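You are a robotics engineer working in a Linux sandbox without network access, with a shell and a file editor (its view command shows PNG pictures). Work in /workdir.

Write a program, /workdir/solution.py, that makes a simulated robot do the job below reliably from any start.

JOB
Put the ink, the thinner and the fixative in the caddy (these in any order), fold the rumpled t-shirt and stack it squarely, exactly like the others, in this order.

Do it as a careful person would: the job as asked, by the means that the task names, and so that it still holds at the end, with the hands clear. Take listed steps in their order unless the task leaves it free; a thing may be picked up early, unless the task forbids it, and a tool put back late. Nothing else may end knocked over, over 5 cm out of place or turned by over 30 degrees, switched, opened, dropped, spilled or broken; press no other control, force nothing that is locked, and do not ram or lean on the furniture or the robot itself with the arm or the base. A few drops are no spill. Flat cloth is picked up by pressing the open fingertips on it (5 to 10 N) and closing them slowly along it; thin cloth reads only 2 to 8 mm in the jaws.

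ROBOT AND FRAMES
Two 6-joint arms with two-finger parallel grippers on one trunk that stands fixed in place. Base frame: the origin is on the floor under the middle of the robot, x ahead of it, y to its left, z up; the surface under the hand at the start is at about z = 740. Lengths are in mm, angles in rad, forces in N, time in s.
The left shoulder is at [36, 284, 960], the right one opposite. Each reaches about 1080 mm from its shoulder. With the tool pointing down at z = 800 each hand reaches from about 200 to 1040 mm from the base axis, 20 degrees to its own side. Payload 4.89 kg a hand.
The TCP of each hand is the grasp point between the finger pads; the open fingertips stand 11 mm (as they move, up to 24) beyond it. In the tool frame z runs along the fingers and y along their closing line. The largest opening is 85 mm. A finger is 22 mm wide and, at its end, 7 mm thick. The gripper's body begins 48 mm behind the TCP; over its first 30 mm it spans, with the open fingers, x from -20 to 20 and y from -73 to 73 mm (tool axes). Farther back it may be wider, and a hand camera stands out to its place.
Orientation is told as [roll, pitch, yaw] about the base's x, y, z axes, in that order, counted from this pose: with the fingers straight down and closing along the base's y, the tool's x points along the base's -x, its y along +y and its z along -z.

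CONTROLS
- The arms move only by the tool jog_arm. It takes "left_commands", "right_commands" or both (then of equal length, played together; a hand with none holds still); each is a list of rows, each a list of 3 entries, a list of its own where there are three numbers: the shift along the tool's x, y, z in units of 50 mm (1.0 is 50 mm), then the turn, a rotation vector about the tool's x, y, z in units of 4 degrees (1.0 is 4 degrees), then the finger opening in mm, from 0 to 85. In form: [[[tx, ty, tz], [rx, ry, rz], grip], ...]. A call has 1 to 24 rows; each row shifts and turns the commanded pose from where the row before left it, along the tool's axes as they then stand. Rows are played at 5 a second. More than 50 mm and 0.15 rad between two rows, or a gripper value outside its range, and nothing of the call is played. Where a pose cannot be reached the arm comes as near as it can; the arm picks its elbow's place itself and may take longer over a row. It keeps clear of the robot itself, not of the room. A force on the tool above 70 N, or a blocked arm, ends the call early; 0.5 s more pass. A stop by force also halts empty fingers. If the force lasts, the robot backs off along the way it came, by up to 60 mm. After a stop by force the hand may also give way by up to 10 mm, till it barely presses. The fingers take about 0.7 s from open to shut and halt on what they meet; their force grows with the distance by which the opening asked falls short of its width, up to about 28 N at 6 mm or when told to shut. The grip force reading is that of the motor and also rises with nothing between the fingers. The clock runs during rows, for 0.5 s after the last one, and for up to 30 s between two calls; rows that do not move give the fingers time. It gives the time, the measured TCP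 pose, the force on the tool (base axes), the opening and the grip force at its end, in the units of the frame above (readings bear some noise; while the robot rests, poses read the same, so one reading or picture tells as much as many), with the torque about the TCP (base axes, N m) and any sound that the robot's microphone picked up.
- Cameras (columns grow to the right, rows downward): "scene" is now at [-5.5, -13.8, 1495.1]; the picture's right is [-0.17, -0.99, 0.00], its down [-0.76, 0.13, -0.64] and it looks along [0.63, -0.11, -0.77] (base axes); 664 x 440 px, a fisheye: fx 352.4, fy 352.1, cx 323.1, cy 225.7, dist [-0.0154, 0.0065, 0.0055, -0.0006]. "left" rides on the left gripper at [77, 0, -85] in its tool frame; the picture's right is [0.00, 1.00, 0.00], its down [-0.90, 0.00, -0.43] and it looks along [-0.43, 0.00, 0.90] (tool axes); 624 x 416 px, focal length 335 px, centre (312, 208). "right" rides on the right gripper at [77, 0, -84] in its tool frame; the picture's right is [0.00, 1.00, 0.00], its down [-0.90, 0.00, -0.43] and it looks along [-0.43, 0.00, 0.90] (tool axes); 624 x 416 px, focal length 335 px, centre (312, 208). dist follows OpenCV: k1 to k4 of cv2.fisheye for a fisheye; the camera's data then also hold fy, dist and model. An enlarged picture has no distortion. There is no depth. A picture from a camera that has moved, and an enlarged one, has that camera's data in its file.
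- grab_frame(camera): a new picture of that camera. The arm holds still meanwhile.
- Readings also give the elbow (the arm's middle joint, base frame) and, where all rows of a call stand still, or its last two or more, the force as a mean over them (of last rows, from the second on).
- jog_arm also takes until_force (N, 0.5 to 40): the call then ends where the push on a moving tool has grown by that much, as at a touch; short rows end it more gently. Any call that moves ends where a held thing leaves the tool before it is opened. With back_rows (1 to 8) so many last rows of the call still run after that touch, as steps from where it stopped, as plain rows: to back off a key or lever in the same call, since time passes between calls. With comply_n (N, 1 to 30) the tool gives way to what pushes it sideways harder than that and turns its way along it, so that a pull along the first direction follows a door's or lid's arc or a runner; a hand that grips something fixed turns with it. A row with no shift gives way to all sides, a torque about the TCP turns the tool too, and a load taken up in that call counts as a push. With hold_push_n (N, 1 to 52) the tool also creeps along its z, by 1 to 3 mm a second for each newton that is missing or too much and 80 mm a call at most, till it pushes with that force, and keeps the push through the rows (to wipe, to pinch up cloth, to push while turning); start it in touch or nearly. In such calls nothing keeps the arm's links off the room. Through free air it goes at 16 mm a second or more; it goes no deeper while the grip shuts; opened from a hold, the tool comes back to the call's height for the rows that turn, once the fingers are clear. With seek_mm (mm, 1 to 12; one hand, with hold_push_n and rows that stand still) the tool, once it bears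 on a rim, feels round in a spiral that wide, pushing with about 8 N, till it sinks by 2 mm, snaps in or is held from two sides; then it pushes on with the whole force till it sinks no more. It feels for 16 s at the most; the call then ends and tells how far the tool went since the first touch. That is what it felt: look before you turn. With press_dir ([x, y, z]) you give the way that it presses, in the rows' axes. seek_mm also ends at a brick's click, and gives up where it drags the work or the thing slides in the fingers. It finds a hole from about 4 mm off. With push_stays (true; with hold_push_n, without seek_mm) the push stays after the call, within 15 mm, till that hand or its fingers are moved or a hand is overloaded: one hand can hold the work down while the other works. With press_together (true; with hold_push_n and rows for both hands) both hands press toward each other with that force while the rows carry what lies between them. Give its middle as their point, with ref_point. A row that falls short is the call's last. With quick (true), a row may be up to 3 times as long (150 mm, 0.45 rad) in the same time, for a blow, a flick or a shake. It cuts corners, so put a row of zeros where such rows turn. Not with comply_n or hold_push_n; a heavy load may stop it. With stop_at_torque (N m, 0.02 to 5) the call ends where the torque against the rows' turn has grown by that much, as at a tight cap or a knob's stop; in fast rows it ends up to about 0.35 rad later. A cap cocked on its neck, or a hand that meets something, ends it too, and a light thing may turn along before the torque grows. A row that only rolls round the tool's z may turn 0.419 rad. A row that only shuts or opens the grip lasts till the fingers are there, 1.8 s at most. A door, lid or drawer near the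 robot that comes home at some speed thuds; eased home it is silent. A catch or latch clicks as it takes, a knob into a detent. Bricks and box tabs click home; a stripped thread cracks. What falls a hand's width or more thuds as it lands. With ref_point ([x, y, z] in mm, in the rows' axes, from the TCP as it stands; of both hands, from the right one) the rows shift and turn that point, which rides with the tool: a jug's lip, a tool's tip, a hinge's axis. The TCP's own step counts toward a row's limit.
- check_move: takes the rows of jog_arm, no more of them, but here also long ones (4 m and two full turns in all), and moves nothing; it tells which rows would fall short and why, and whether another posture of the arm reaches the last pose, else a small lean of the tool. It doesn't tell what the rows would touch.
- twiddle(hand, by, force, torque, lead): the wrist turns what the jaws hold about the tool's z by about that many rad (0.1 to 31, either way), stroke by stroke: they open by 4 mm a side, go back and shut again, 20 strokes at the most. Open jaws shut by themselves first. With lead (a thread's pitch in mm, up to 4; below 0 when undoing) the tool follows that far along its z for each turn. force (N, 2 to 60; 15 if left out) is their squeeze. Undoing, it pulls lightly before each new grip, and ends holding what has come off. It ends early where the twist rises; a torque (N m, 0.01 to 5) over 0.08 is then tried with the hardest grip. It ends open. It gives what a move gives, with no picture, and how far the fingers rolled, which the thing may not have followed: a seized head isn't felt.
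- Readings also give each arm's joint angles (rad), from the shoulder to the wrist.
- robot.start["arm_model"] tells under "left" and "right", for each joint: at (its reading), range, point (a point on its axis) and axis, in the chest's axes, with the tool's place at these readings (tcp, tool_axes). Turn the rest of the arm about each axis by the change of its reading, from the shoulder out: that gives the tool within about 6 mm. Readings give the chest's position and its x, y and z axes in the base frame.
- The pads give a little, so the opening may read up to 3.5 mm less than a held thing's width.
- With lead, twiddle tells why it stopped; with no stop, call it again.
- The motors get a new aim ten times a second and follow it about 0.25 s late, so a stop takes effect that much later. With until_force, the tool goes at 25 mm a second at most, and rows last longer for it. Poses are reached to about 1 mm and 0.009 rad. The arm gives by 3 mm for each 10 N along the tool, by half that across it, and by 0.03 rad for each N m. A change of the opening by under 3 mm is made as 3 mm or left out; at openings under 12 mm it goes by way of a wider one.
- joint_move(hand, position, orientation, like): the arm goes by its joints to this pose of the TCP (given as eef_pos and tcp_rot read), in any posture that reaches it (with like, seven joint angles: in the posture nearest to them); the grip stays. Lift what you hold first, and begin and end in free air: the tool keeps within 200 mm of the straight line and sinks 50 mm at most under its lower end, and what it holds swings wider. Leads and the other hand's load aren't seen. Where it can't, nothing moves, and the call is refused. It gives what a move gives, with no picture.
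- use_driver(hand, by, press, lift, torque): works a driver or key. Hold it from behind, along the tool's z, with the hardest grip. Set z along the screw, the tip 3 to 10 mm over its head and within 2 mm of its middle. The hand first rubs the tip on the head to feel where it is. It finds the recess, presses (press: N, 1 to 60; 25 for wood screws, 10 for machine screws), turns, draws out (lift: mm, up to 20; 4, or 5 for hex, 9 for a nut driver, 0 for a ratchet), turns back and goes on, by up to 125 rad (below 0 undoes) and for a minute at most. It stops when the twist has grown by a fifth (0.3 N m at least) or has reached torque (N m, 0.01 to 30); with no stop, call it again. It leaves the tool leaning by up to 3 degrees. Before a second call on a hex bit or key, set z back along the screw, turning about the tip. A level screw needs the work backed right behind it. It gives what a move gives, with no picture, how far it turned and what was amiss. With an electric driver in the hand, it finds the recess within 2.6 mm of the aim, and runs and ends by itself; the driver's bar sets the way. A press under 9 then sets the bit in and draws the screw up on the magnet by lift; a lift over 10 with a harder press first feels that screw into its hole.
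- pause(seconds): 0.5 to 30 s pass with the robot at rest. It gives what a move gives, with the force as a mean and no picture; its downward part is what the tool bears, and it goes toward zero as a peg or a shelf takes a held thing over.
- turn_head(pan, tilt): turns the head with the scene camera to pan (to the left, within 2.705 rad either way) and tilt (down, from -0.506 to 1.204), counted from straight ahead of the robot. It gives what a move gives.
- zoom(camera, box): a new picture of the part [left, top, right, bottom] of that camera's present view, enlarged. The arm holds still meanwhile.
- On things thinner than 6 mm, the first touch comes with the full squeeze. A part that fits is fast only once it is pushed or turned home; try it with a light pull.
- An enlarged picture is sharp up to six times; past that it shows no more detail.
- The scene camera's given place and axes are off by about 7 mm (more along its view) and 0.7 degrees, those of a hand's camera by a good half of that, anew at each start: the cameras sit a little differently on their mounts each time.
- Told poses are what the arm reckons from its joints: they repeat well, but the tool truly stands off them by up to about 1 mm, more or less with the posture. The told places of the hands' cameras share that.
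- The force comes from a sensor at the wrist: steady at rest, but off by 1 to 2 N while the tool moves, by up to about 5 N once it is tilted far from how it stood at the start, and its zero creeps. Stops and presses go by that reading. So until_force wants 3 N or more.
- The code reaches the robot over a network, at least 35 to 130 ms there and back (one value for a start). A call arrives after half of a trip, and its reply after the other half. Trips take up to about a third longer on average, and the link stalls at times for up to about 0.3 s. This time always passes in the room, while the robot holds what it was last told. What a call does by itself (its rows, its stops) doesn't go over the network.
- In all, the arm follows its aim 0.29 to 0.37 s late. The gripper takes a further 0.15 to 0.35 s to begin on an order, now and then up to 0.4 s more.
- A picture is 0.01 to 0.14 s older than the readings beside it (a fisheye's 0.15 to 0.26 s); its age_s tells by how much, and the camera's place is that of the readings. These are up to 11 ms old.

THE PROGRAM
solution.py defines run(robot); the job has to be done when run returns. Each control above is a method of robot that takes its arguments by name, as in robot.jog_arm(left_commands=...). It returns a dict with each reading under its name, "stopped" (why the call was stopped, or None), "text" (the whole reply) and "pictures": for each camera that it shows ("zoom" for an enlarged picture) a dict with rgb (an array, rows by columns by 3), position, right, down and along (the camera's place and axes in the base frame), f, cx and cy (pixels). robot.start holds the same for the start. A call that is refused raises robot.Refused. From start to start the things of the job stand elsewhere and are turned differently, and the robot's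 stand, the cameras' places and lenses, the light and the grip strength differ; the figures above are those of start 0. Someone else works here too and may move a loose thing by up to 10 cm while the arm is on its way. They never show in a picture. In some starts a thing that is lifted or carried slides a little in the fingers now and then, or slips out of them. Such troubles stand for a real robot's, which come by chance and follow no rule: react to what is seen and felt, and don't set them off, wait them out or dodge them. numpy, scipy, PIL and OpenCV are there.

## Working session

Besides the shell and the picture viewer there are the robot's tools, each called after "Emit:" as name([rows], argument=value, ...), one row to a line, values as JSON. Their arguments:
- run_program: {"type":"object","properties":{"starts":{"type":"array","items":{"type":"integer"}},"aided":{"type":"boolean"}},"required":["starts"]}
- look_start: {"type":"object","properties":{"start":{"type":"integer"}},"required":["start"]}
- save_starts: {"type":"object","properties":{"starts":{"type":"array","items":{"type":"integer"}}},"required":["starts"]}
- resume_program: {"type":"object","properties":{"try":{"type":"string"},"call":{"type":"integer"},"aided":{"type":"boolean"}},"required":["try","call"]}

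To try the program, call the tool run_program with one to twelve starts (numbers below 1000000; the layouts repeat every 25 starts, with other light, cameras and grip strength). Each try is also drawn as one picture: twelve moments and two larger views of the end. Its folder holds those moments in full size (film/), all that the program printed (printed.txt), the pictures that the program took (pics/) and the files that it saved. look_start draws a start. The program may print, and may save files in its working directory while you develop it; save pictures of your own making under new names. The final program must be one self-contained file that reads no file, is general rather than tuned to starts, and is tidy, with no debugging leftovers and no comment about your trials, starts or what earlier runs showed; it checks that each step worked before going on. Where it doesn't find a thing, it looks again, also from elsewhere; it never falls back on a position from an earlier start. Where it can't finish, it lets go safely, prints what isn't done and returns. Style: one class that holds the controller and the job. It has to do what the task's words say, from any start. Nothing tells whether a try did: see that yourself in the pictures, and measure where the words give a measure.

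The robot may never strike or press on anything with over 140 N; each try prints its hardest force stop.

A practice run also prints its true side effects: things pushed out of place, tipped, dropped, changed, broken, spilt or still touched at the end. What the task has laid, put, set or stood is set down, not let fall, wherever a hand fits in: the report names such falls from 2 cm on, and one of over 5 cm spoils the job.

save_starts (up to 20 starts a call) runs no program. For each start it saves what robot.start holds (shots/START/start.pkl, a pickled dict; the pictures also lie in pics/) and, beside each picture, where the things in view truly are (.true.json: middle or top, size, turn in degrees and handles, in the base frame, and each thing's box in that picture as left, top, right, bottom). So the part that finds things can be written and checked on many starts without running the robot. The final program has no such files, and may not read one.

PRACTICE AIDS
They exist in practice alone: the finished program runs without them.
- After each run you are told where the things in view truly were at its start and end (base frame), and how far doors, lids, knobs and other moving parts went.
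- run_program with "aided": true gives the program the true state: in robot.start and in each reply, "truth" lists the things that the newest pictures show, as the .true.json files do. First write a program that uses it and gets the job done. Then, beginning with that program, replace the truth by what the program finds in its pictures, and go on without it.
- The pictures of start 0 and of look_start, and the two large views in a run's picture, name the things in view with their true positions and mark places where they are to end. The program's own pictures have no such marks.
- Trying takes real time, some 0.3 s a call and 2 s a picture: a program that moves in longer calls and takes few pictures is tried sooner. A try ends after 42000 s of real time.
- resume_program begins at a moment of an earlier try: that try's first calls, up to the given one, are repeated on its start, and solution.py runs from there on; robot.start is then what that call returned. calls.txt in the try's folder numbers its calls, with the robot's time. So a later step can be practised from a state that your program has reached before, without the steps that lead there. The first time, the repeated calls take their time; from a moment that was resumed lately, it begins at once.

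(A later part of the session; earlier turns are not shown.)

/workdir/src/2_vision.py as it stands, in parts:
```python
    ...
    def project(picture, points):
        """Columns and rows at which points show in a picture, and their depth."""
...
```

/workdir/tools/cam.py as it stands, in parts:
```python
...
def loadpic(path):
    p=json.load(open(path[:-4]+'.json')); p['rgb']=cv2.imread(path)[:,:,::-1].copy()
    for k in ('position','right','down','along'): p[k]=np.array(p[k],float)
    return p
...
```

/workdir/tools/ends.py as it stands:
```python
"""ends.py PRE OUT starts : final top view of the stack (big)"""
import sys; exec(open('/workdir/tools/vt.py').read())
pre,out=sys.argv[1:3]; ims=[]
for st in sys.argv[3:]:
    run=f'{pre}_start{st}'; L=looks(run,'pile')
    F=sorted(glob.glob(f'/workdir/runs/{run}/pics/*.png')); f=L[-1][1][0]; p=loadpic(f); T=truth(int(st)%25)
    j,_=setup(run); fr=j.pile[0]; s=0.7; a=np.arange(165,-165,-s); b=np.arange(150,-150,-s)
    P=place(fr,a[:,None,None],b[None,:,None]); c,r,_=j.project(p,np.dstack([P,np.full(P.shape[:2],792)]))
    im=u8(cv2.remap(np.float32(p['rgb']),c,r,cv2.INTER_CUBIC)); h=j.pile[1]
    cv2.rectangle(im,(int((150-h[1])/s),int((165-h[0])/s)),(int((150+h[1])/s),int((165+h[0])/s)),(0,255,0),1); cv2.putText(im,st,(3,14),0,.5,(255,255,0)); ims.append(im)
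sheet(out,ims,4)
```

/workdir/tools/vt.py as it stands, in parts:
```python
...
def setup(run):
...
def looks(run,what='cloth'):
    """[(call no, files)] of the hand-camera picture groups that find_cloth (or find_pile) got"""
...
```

View /workdir/view/a.png

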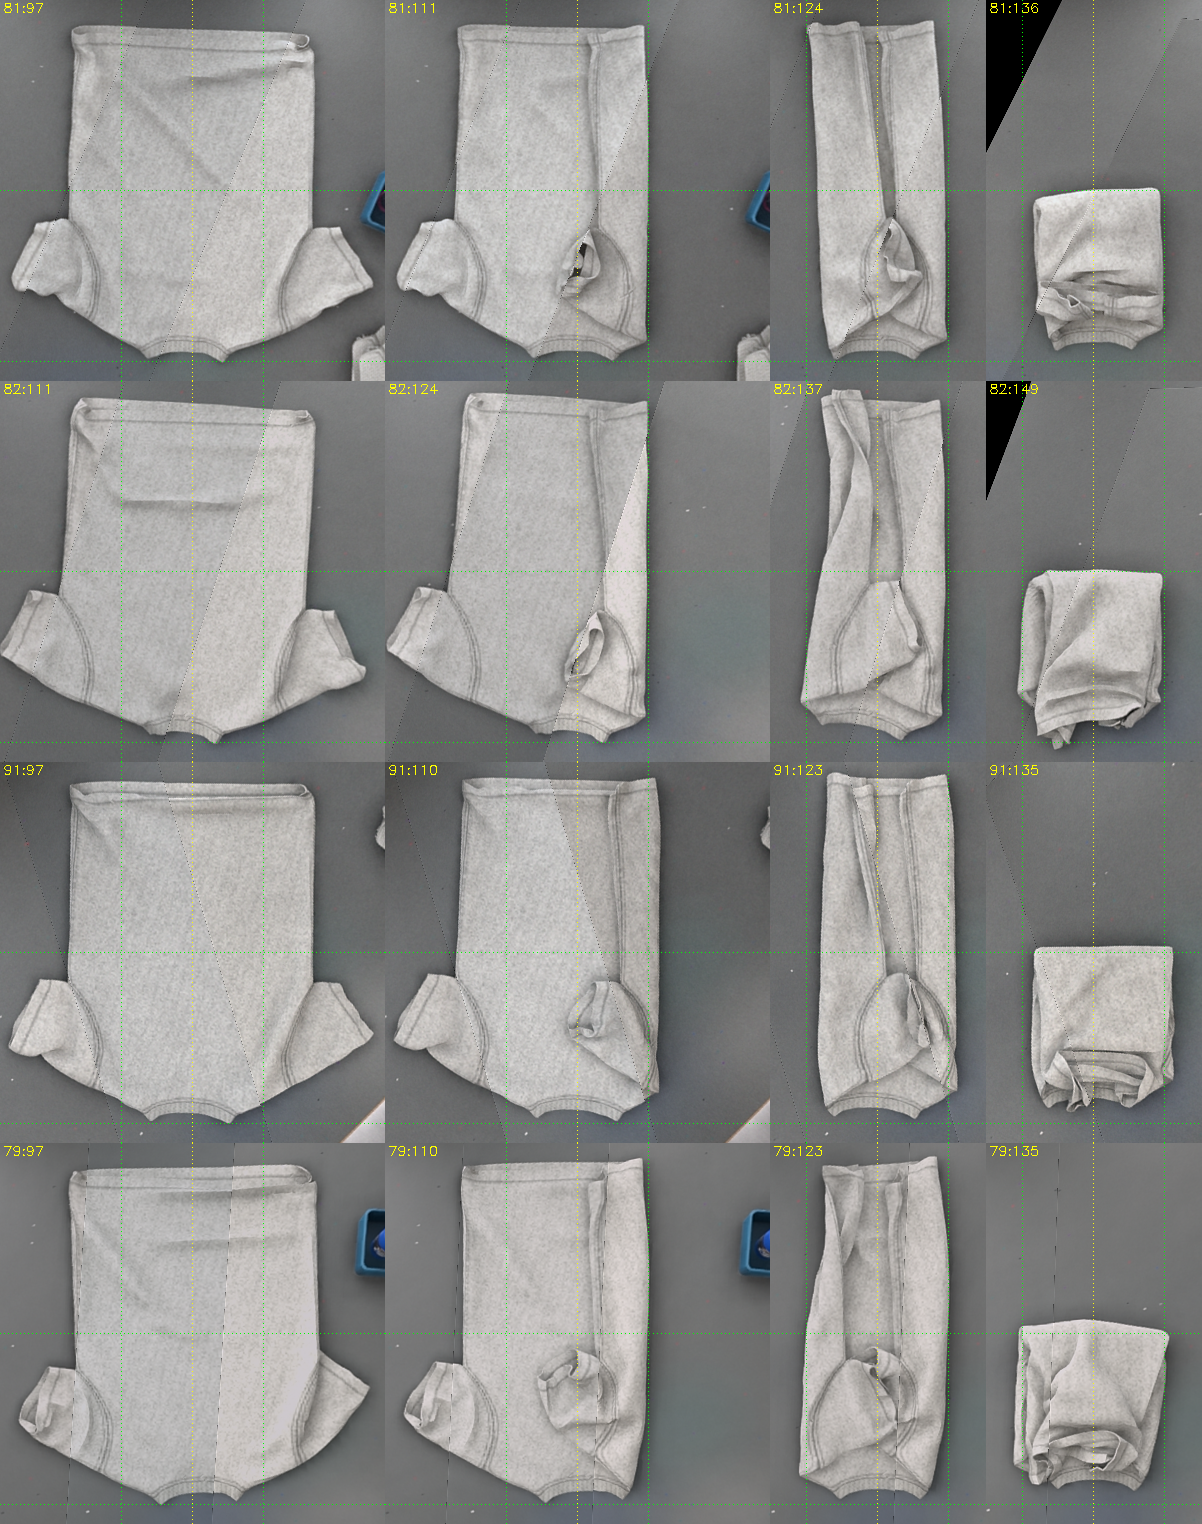

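```bash
cd /workdir && python3 tools/ends.py 011 e 79 84 88 78 && python3 - <<'E'
import cv2,glob,numpy as np
top=cv2.imread('/workdir/view/e.png'); ims=[]
import sys; sys.path.insert(0,'/workdir/tools')
from vt import *
for st in (79,84,88,78):
    run=f'011_start{st}'; L=looks(run,'pile'); j,_=setup(run)
    f=L[-1][1][1]; p=loadpic(f); c,r,_=j.project(p,np.array([[*j.pile[0][0],795]])); c,r=int(c[0]),int(r[0])
    im=cv2.copyMakeBorder(cv2.imread(f),200,200,200,200,0)[r+70:r+330,c+70:c+330]; ims.append(cv2.resize(im,(top.shape[1]//4,)*2,interpolation=cv2.INTER_CUBIC))
b=np.hstack(ims); cv2.imwrite('/workdir/view/e.png',np.vstack([top[:,:b.shape[1]],b]))
E
ls runs/011_start84/film; grep "stack" runs/011_start84/log.txt | cut -c1-220
```

```text
00_0s.png
01_21s.png
02_41s.png
03_64s.png
04_87s.png
05_112s.png
06_145s.png
07_169s.png
08_204s.png
09_247s.png
10_310s.png
11_384s.png
175 t=352.5 r=4371 stack/measure_pile/survey/travel n11  | l [ 428  560 1078    0    0  -60] F[-0.2 -0.8  0. ] w59.5 g0 | r [ 400 -209 1081    0    0  132] F[0.1 0.  0. ] w59.8 g0   
176 t=352.5 stack/measure_pile/survey/picture PIC 42 right 
177 t=354.2 r=4378 stack/measure_pile/survey/travel n4  | l [ 430  560 1080    0    0  -60] F[-0.3 -0.5  0.2] w59.8 g0 | r [ 301 -100 1081    0    0  132] F[ 0.6 -0.4 -0.4] w59.8 g0   
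178 t=354.2 stack/measure_pile/survey/picture PIC 43 right 
179 t=357.6 r=4390 stack/grasp/travel n10  | l [632 277 868  -1 -18 -94] F[-0.6 -0.1  0.2] w50.0 g0 | r [617  56 869   1  18  86] F[-0.4 -0.1 -0.3] w50.0 g0   
180 t=359.2 r=4414 stack/grasp/pinch n4  | l [629 233 754  -1 -18 -94] F[-0.6  0.1  0.5] w50.0 g0 | r [618  99 754   1  18  86] F[-0.1 -0.6  0.6] w50.0 g0   
181 t=361.2 r=4507 stack/grasp/pinch n6  | l [628 232 749  -1 -18 -94] F[-1.2  0.5  2.5] w50.0 g0 | r [619 101 749   1  18  86] F[-0.7 -2.7  6.5] w50.4 g2   
182 t=364.0 r=4683 stack/grasp/pinch n1  | l [628 232 749  -1 -18 -94] F[-2.   1.2  7. ] w5.6 g36 | r [619 102 751   1  18  86] F[-1.8 -0.9  6.6] w8.4 g32   
183 t=364.9 r=4739 stack/grasp/pinch n1  | l [629 232 759  -1 -18 -94] F[-1.  -0.3 -0.4] w5.2 g36 | r [619 101 759   1  18  86] F[-0.2 -0.1 -0.3] w8.0 g31   
184 t=368.9 r=4905 stack/carry n15  | l [ 500  -90 1025    0  -18  -90] F[-0.1  0.1 -0.3] w5.2 g37 | r [ 499 -224 1024    0   18   90] F[-0.4  0.3 -0.9] w8.0 g32   
185 t=372.3 r=5057 stack/carry n13  | l [266 -88 795   0 -18 -90] F[ 2.  -1.3  4.2] w5.6 g37 | r [ 265 -224  796   -5   15   90] F[2.6 1.4 4.6] w8.4 g32   
186 t=374.2 r=5146 stack/let_go n1  | l [266 -89 795   0 -18 -90] F[-0.7  0.3  0.3] w40.2 g0 | r [ 264 -223  796   -5   15   90] F[-0.5  0.6  0.6] w40.2 g0   
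187 t=375.4 r=5176 stack/let_go n2  | l [265 -64 868   0 -18 -90] F[-0.3  0.1 -0.4] w40.2 g0 | r [ 270 -243  868   -5   14   90] F[ 0.1  0.4 -0.8] w40.2 g0   
188 t=379.1 r=5188 stack_faults/survey/travel n15  | l [ 429  560 1081    0    0  -60] F[ 0.  -0.2 -0.4] w40.2 g0 | r [ 401 -210 1081    0    0  132] F[ 0.1 -0.1 -0.6] w60.5 g0   
189 t=379.1 stack_faults/survey/picture PIC 44 right {'own_corners': [[424, -98, 785], [404, -198, 785], [393, -166, 799], [353, -184, 800]], 'neck': [452, -172, 783], 'top_z': 822, 'lies_open': 0.26}
190 t=380.9 r=5193 stack_faults/survey/travel n4  | l [ 430  560 1080    0    0  -60] F[ 0.  -0.1  0.1] w40.2 g0 | r [ 300  -99 1081    0    0  132] F[ 0.1  0.4 -0.4] w60.5 g0   
191 t=380.9 stack_faults/survey/picture PIC 45 right 
   stack_faults (([-3.6,  2.2]), ([6.2, 2. ]), ([ 2.2, -4. ]))
```

View /workdir/view/e.png

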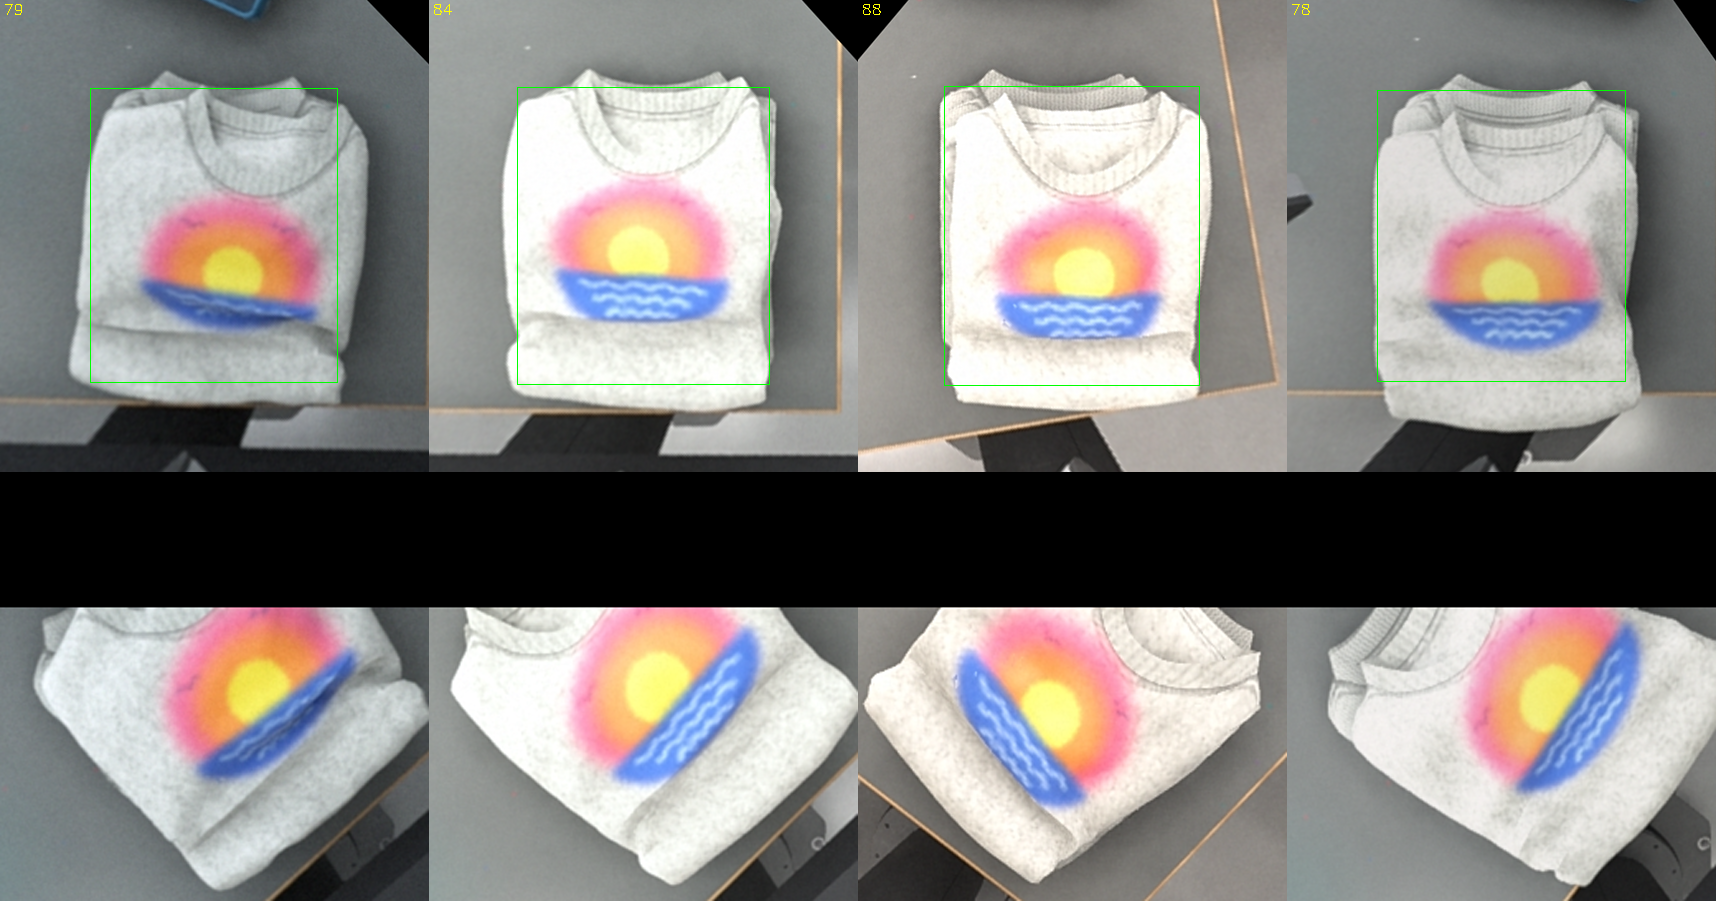

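```bash
cd /workdir && for s in 78 79 81 82 84 85 88 91 97 98; do echo == $s $(grep -m1 "fold_place" runs/011_start$s/log.txt); grep "fold_side/grasp/pinch n4\|fold_hem/grasp/pinch n4\|stack/grasp/pinch n4\|spread/grasp/pinch n4" runs/011_start$s/log.txt | sed 's/F\[[^]]*\]//g; s/ w[0-9.]* g[0-9]*//g; s/t=[^ ]* r=[^ ]* //; s/.grasp.pinch n4//; s/  */ /g' | cut -c1-130; done
```

```text
== 78 fold_place (([354., 210.]), ([ 1. , -0.3]))
66 flatten/spread | l [806 -95 741 0 0 -39] | r [ 975 -231 742 5 1 142] gap46 
83 flatten/spread | l [ 530 401 741 0 0 -118] | r [393 141 741 0 0 62] 
100 fold_sides/fold_side | l [406 -35 742 0 0 -15] | r [746 -34 741 0 0 -15] 
113 fold_sides/fold_side | l [535 394 741 0 0 -15] | r [812 226 745 16 10 20] 
126 fold_hem | l [ 780 153 754 -7 -21 -108] | r [749 49 755 7 21 72] 
142 stack | l [ 592 227 753 -5 -17 -109] | r [546 100 754 6 17 71] 
== 79 fold_place (([340., 266.]), ([ 1. , -0.3]))
66 flatten/spread | l [801 7 741 0 0 -59] | r [ 911 -181 741 0 0 120] 
83 flatten/spread | l [ 558 525 741 0 0 -117] | r [425 262 741 0 0 63] 
99 fold_sides/fold_side | l [426 38 741 0 1 -20] | r [716 12 741 0 0 -20] 
112 fold_sides/fold_side | l [547 445 742 0 0 -20] | r [810 267 747 21 15 25] 
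125 fold_hem | l [ 771 194 754 -8 -20 -112] | r [ 727 87 755 9 20 -113] gap38 
141 stack | l [ 597 282 753 -7 -17 -114] | r [536 147 754 8 17 65] 
== 81 fold_place (([382., 224.]), ([1. , 0.1]))
66 flatten/spread | l [718 14 743 0 0 -10] | r [ 857 -152 741 0 0 130] 
83 flatten/spread | l [ 519 535 741 0 0 -109] | r [426 256 741 0 0 72] 
100 fold_sides/fold_side | l [517 21 741 0 0 5] | r [823 126 741 5 3 5] 
113 fold_sides/fold_side | l [813 406 741 0 0 5] | r [497 460 745 9 14 40] 
126 fold_hem | l [800 332 755 2 -22 -83] | r [813 207 755 1 24 96] 
143 stack | l [595 304 755 3 -26 -83] | r [608 182 755 -3 26 -83] 
== 82 fold_place (([452., 112.]), ([ 1. , -0.3]))
79 flatten/spread | l [ 790 -183 743 7 -4 -36] | r [1024 -354 744 13 -1 -26] 
96 flatten/spread | l [ 656 249 741 0 0 -122] | r [502 4 741 0 0 58] 
113 fold_sides/fold_side | l [ 513 -132 741 0 0 -14] | r [ 851 -140 741 0 0 -13] 
126 fold_sides/fold_side | l [648 294 741 0 0 -13] | r [929 120 747 25 11 16] 
139 fold_hem | l [ 891 47 755 -6 -22 -105] | r [861 -65 755 6 21 75] 
155 stack | l [ 685 111 754 -5 -17 -106] | r [649 -17 753 5 17 74] 
== 84 fold_place (([382., 154.]), ([1., 0.]))
95 flatten/spread | l [696 -12 753 18 -14 -37] | r [ 865 -162 748 -19 14 149] STOP stopped in row 4 (right hand): the arm was bloc
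105 flatten/spread | l [696 -14 744 19 -15 -37] | r [ 863 -159 745 -20 14 149] 
122 flatten/spread | l [ 527 497 741 0 0 -120] | r [378 242 742 0 0 59] 
138 fold_sides/fold_side | l [507 -51 742 0 0 -2] | r [827 11 742 0 0 -2] 
164 fold_hem | l [826 230 754 -1 -22 -93] | r [818 93 754 1 22 87] 
180 stack | l [629 233 754 -1 -18 -94] | r [618 99 754 1 18 86] 
== 85 fold_place (([340., 392.]), ([ 0.8, -0.6]))
66 flatten/spread | l [805 100 740 0 0 -72] | r [ 874 -109 741 0 0 108] 
83 flatten/spread | l [579 501 741 0 0 63] | r [443 236 741 0 0 103] 
100 flatten/spread | l [755 217 742 0 0 51] | r [573 -6 741 0 0 91] 
117 fold_sides/fold_side | l [311 116 742 0 0 -39] | r [587 11 742 0 0 -39] 
130 fold_sides/fold_side | l [574 427 743 0 0 -40] | r [770 209 743 7 5 -4] 
143 fold_hem | l [ 704 171 754 -14 -17 -130] | r [ 620 72 755 14 17 -130] gap52 
159 stack | l [ 571 294 754 -12 -14 -131] | r [481 187 753 12 14 49] 
== 88 fold_place (([396., 266.]), ([1. , 0.2]))
66 flatten/spread | l [824 120 741 0 0 -52] | r [963 -53 744 14 3 -7] 
83 flatten/spread | l [ 553 603 741 0 0 -109] | r [455 326 741 0 1 70] 
99 fold_sides/fold_side | l [855 201 741 0 0 10] | r [562 63 741 0 0 10] 
112 fold_sides/fold_side | l [817 470 741 0 0 10] | r [500 490 747 13 20 45] 
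141 stack | l [603 362 754 3 -18 -79] | r [627 234 754 -3 18 -79] gap33 
== 91 fold_place (([396., 308.]), ([ 0.7, -0.7]))
66 flatten/spread | l [ 776 -120 743 0 0 -4] | r [ 932 -269 741 0 0 136] gap58 
83 flatten/spread | l [ 500 375 741 0 0 -116] | r [376 111 741 0 0 65] 
99 fold_sides/fold_side | l [328 70 742 0 0 -46] | r [603 -97 742 0 0 -45] 
112 fold_sides/fold_side | l [643 375 741 0 0 -46] | r [802 86 741 0 0 134] 
125 fold_hem | l [ 728 37 754 -16 -15 -136] | r [641 -47 754 16 15 44] 
141 stack | l [ 587 194 754 -13 -13 -137] | r [490 100 753 13 12 44] 
== 97 fold_place (([312., 350.]), ([ 0.9, -0.3]))
66 flatten/spread | l [736 48 741 0 0 -75] | r [ 793 -163 742 0 0 105] 
83 flatten/spread | l [ 693 521 745 1 0 -111] | r [573 210 740 0 0 69] 
99 flatten/spread | l [ 630 575 741 0 0 -123] | r [495 363 741 0 0 58] 
115 fold_sides/fold_side | l [371 90 741 0 0 -61] | r [670 86 741 0 0 -21] 
128 fold_sides/fold_side | l [511 459 742 0 0 -21] | r [762 307 747 19 15 29] 
141 fold_hem | l [ 735 260 754 -9 -20 -116] | r [ 676 137 755 10 20 -115] gap59 
157 stack | l [ 577 348 754 -8 -16 -115] | r [510 208 754 8 16 64] 
== 98 fold_place (([508., 42.]), ([ 1. , -0.1]))
79 flatten/spread | l [ 725 -172 743 0 0 -60] | r [ 872 -423 741 0 0 120] 
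96 flatten/spread | l [693 198 741 0 0 -93] | r [676 -93 741 0 0 87] 
166 flatten/spread | l [965 99 745 7 -14 -80] | r [ 946 -140 743 1 12 85] 
184 fold_sides/fold_side | l [ 635 -141 743 0 0 -7] | r [ 927 -114 741 2 0 -7] gap44 
197 fold_sides/fold_side | l [655 214 744 11 -4 -7] | r [957 123 748 29 21 29] 
210 fold_hem | l [935 79 755 -1 -23 -95] | r [922 -53 754 2 22 85] 
226 stack | l [750 103 754 -2 -18 -97] | r [730 -52 754 2 18 83] 
```

```bash
cd /workdir && cat tools/mapsall.sh tools/maps.py tools/simall.sh; wc -l tools/sim.py; bash tools/mapsall.sh | tail -30
```

```text
export OMP_NUM_THREADS=1 OPENBLAS_NUM_THREADS=1; cd /workdir
python3 tools/maps.py A $(seq 0 12) > /tmp/mA.txt 2>&1 & python3 tools/maps.py B $(seq 13 24) > /tmp/mB.txt 2>&1; wait; cat /tmp/mA.txt /tmp/mB.txt
python3 -c "
exec(open('/workdir/tools/vt.py').read()); import pickle
sheet('m',sum([pickle.load(open(f'/tmp/maps{k}.pkl','rb')) for k in 'AB'],[]),5)"
import sys,pickle
src=open('/workdir/tools/sim.py').read().split('for i in [int(a)')[0]; exec(src)
ims=[]
for i in map(int,sys.argv[2:]):
    f=F(i); j=Job(f); j.table=f.tab; j.table_depth=800; j.boxes={'pile':(f.pile,np.array([114,99.]),785),'caddy':(f.cad,np.array([81,39.]),820)}
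    log=[]; oc=j.choose
    def ch(o,t=(0,)):
        r=oc(o,t); log.append(r); return r
    j.choose=ch; t0=time.process_time(); fp=j.fold_place(); n=len(log)//4; t1=time.process_time()
    def win(fr,n,along):
        best=min([log[k:k+n] for k in range(0,len(log),n)],key=lambda g:length((g[0][0]['left'][-1][:2]+g[0][0]['right'][-1][:2])/2-place(fr,along))+abs(wrap(bearing(g[0][0]['left'][-1][:2]-g[0][0]['right'][-1][:2])-90-bearing(fr[1]))))
        return ' '.join('%d/%d'%(r,max(length(j.fit(h,p)[3:5]) for h in t for p in t[h] if p[2]<900)) for t,r in best)
    w=win(fp,4,428); room=j.room_at(put(fp,FLAT)).min(); log.clear(); sp=j.sleeves_place(); w2=win(sp,2,0)
    print(i,'fold',fp[0].round(),round(bearing(fp[1])),'n',n,round(t1-t0,1),'s',w,'tab',round(room),'| slv',sp[0].round(),round(bearing(sp[1])),len(log)//2,w2,round(j.room_at(put(sp,SLV)).min()),flush=True)
    im=np.zeros(GRID.shape[:2]+(3,),np.uint8); im[j.on_table()]=70
    for h,c in (('left',(255,120,120)),('right',(120,255,120))):
        for r in (760,960): cv2.circle(im,px(BASE[h]),int(r/CELL),c,1)
    for P,c in ((boxpts(j.boxes['pile']),(255,255,255)),(boxpts(j.boxes['caddy']),(80,120,255)),(f.cloth,(160,160,160))): cv2.fillPoly(im,[np.int32([px(p) for p in P])],c)
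    cv2.polylines(im,[np.int32([px(p) for p in put(fp,FLAT)])],True,(255,255,0),3); cv2.polylines(im,[np.int32([px(p) for p in put(sp,SLV)])],True,(255,0,255),3)
    ims.append(crop(im,100,1250,-620,750,0.5,f'{i} {w} | {w2}'))
pickle.dump(ims,open(f'/tmp/maps{sys.argv[1]}.pkl','wb'))
export OMP_NUM_THREADS=1 OPENBLAS_NUM_THREADS=1; cd /workdir
python3 tools/sim.py $(seq 0 12) > /tmp/simA.txt 2>&1 & python3 tools/sim.py $(seq 13 24) > /tmp/simB.txt 2>&1; wait; cat /tmp/simA.txt /tmp/simB.txt | sed 's/array//g' | cut -c1-260
110 tools/sim.py
0 fold [312.  84.] 30 n 3 1.2 s 71/0 35/22 37/22 24/0 tab 16 | slv [732. 364.] -20 9 28/24 64/0 126
1 fold [326. 280.] -15 n 16 3.5 s 32/0 30/21 43/26 26/0 tab 47 | slv [732. 364.] -20 9 28/24 64/0 147
2 fold [718. 364.] -70 n 9 4.7 s -4/29 -11/22 40/36 7/0 tab 9 | slv [1012.  168.] -10 1 55/18 35/0 56
3 fold [340. 224.] -20 n 6 1.0 s 54/0 53/22 59/12 35/0 tab 62 | slv [690. 154.] -30 1 56/0 64/0 79
4 fold [340. 266.] -15 n 20 3.6 s 49/0 51/21 43/26 32/0 tab 57 | slv [704. 322.] -20 12 30/24 62/0 122
5 fold [564.  28.] -5 n 6 2.1 s 56/17 16/27 18/49 29/20 tab 3 | slv [816. 378.] -20 1 31/0 64/0 80
6 fold [312. 336.] -10 n 51 10.3 s 32/0 41/22 27/28 36/3 tab 61 | slv [746. 364.] -20 12 32/24 64/0 123
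7 fold [452. 112.] -15 n 1 1.0 s 72/0 53/21 50/23 47/0 tab 91 | slv [788. -42.] -30 1 63/0 64/0 76
8 fold [354. 280.] -15 n 24 4.6 s 43/0 48/21 28/33 30/0 tab 53 | slv [816. 280.] -30 10 32/0 64/0 84
9 fold [382. 154.] 0 n 2 1.0 s 72/0 38/22 30/32 31/2 tab 28 | slv [676. 210.] -30 5 28/23 64/0 89
10 fold [326. 364.] -30 n 38 6.7 s 20/0 51/22 57/18 35/0 tab 42 | slv [746. 252.] -30 3 35/23 64/0 87
11 fold [298. 364.] 0 n 10 3.5 s 28/2 44/22 -14/39 34/20 tab 2 | slv [816. 378.] -20 6 31/0 64/0 54
12 fold [396. 140.] 0 n 8 1.3 s 72/0 35/22 29/32 29/3 tab 24 | slv [676. 182.] -30 1 34/0 64/0 81
13 fold [312. 364.] -10 n 22 6.6 s 35/0 46/22 17/37 20/7 tab 11 | slv [802. 364.] -20 6 31/0 64/0 87
14 fold [326.  70.] 30 n 2 1.0 s 71/1 35/22 38/21 28/0 tab 24 | slv [732. 364.] -20 12 28/24 64/0 119
15 fold [326. 350.] -35 n 9 1.3 s 29/0 32/22 60/7 50/0 tab 33 | slv [718. 252.] -30 5 28/23 64/0 91
16 fold [368. 168.] -10 n 1 0.9 s 28/0 32/22 56/20 37/0 tab 63 | slv [718. 112.] -30 1 54/0 64/0 79
17 fold [326.  84.] 25 n 10 1.5 s 72/0 46/22 40/23 33/0 tab 29 | slv [704. 252.] -30 1 28/23 64/0 71
18 fold [494. 406.] -45 n 21 5.1 s 28/0 33/22 40/40 24/0 tab 42 | slv [760. 322.] -20 6 33/0 64/0 81
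19 fold [396. 308.] -45 n 1 0.7 s 29/0 32/22 64/0 45/0 tab 62 | slv [690. 126.] -30 1 62/0 64/0 72
20 fold [396. 182.] -10 n 21 3.5 s 70/0 53/22 37/29 28/0 tab 48 | slv [760. 140.] -30 1 36/0 64/0 84
21 fold [578. 112.] -5 n 15 6.3 s 54/19 31/31 4/20 12/35 tab 11 | slv [970.   0.] 0 1 68/4 30/0 40
22 fold [312. 364.] -25 n 59 11.6 s 27/0 26/22 49/24 41/24 tab 49 | slv [788. 252.] -30 5 36/0 64/0 74
23 fold [508.  70.] -15 n 12 3.7 s 64/9 35/23 30/32 20/1 tab 7 | slv [928. -14.] 0 1 72/0 28/0 48
24 fold [382. 182.] -5 n 4 1.2 s 72/0 36/22 29/32 28/0 tab 22 | slv [746. 224.] -30 9 33/0 64/0 91
```

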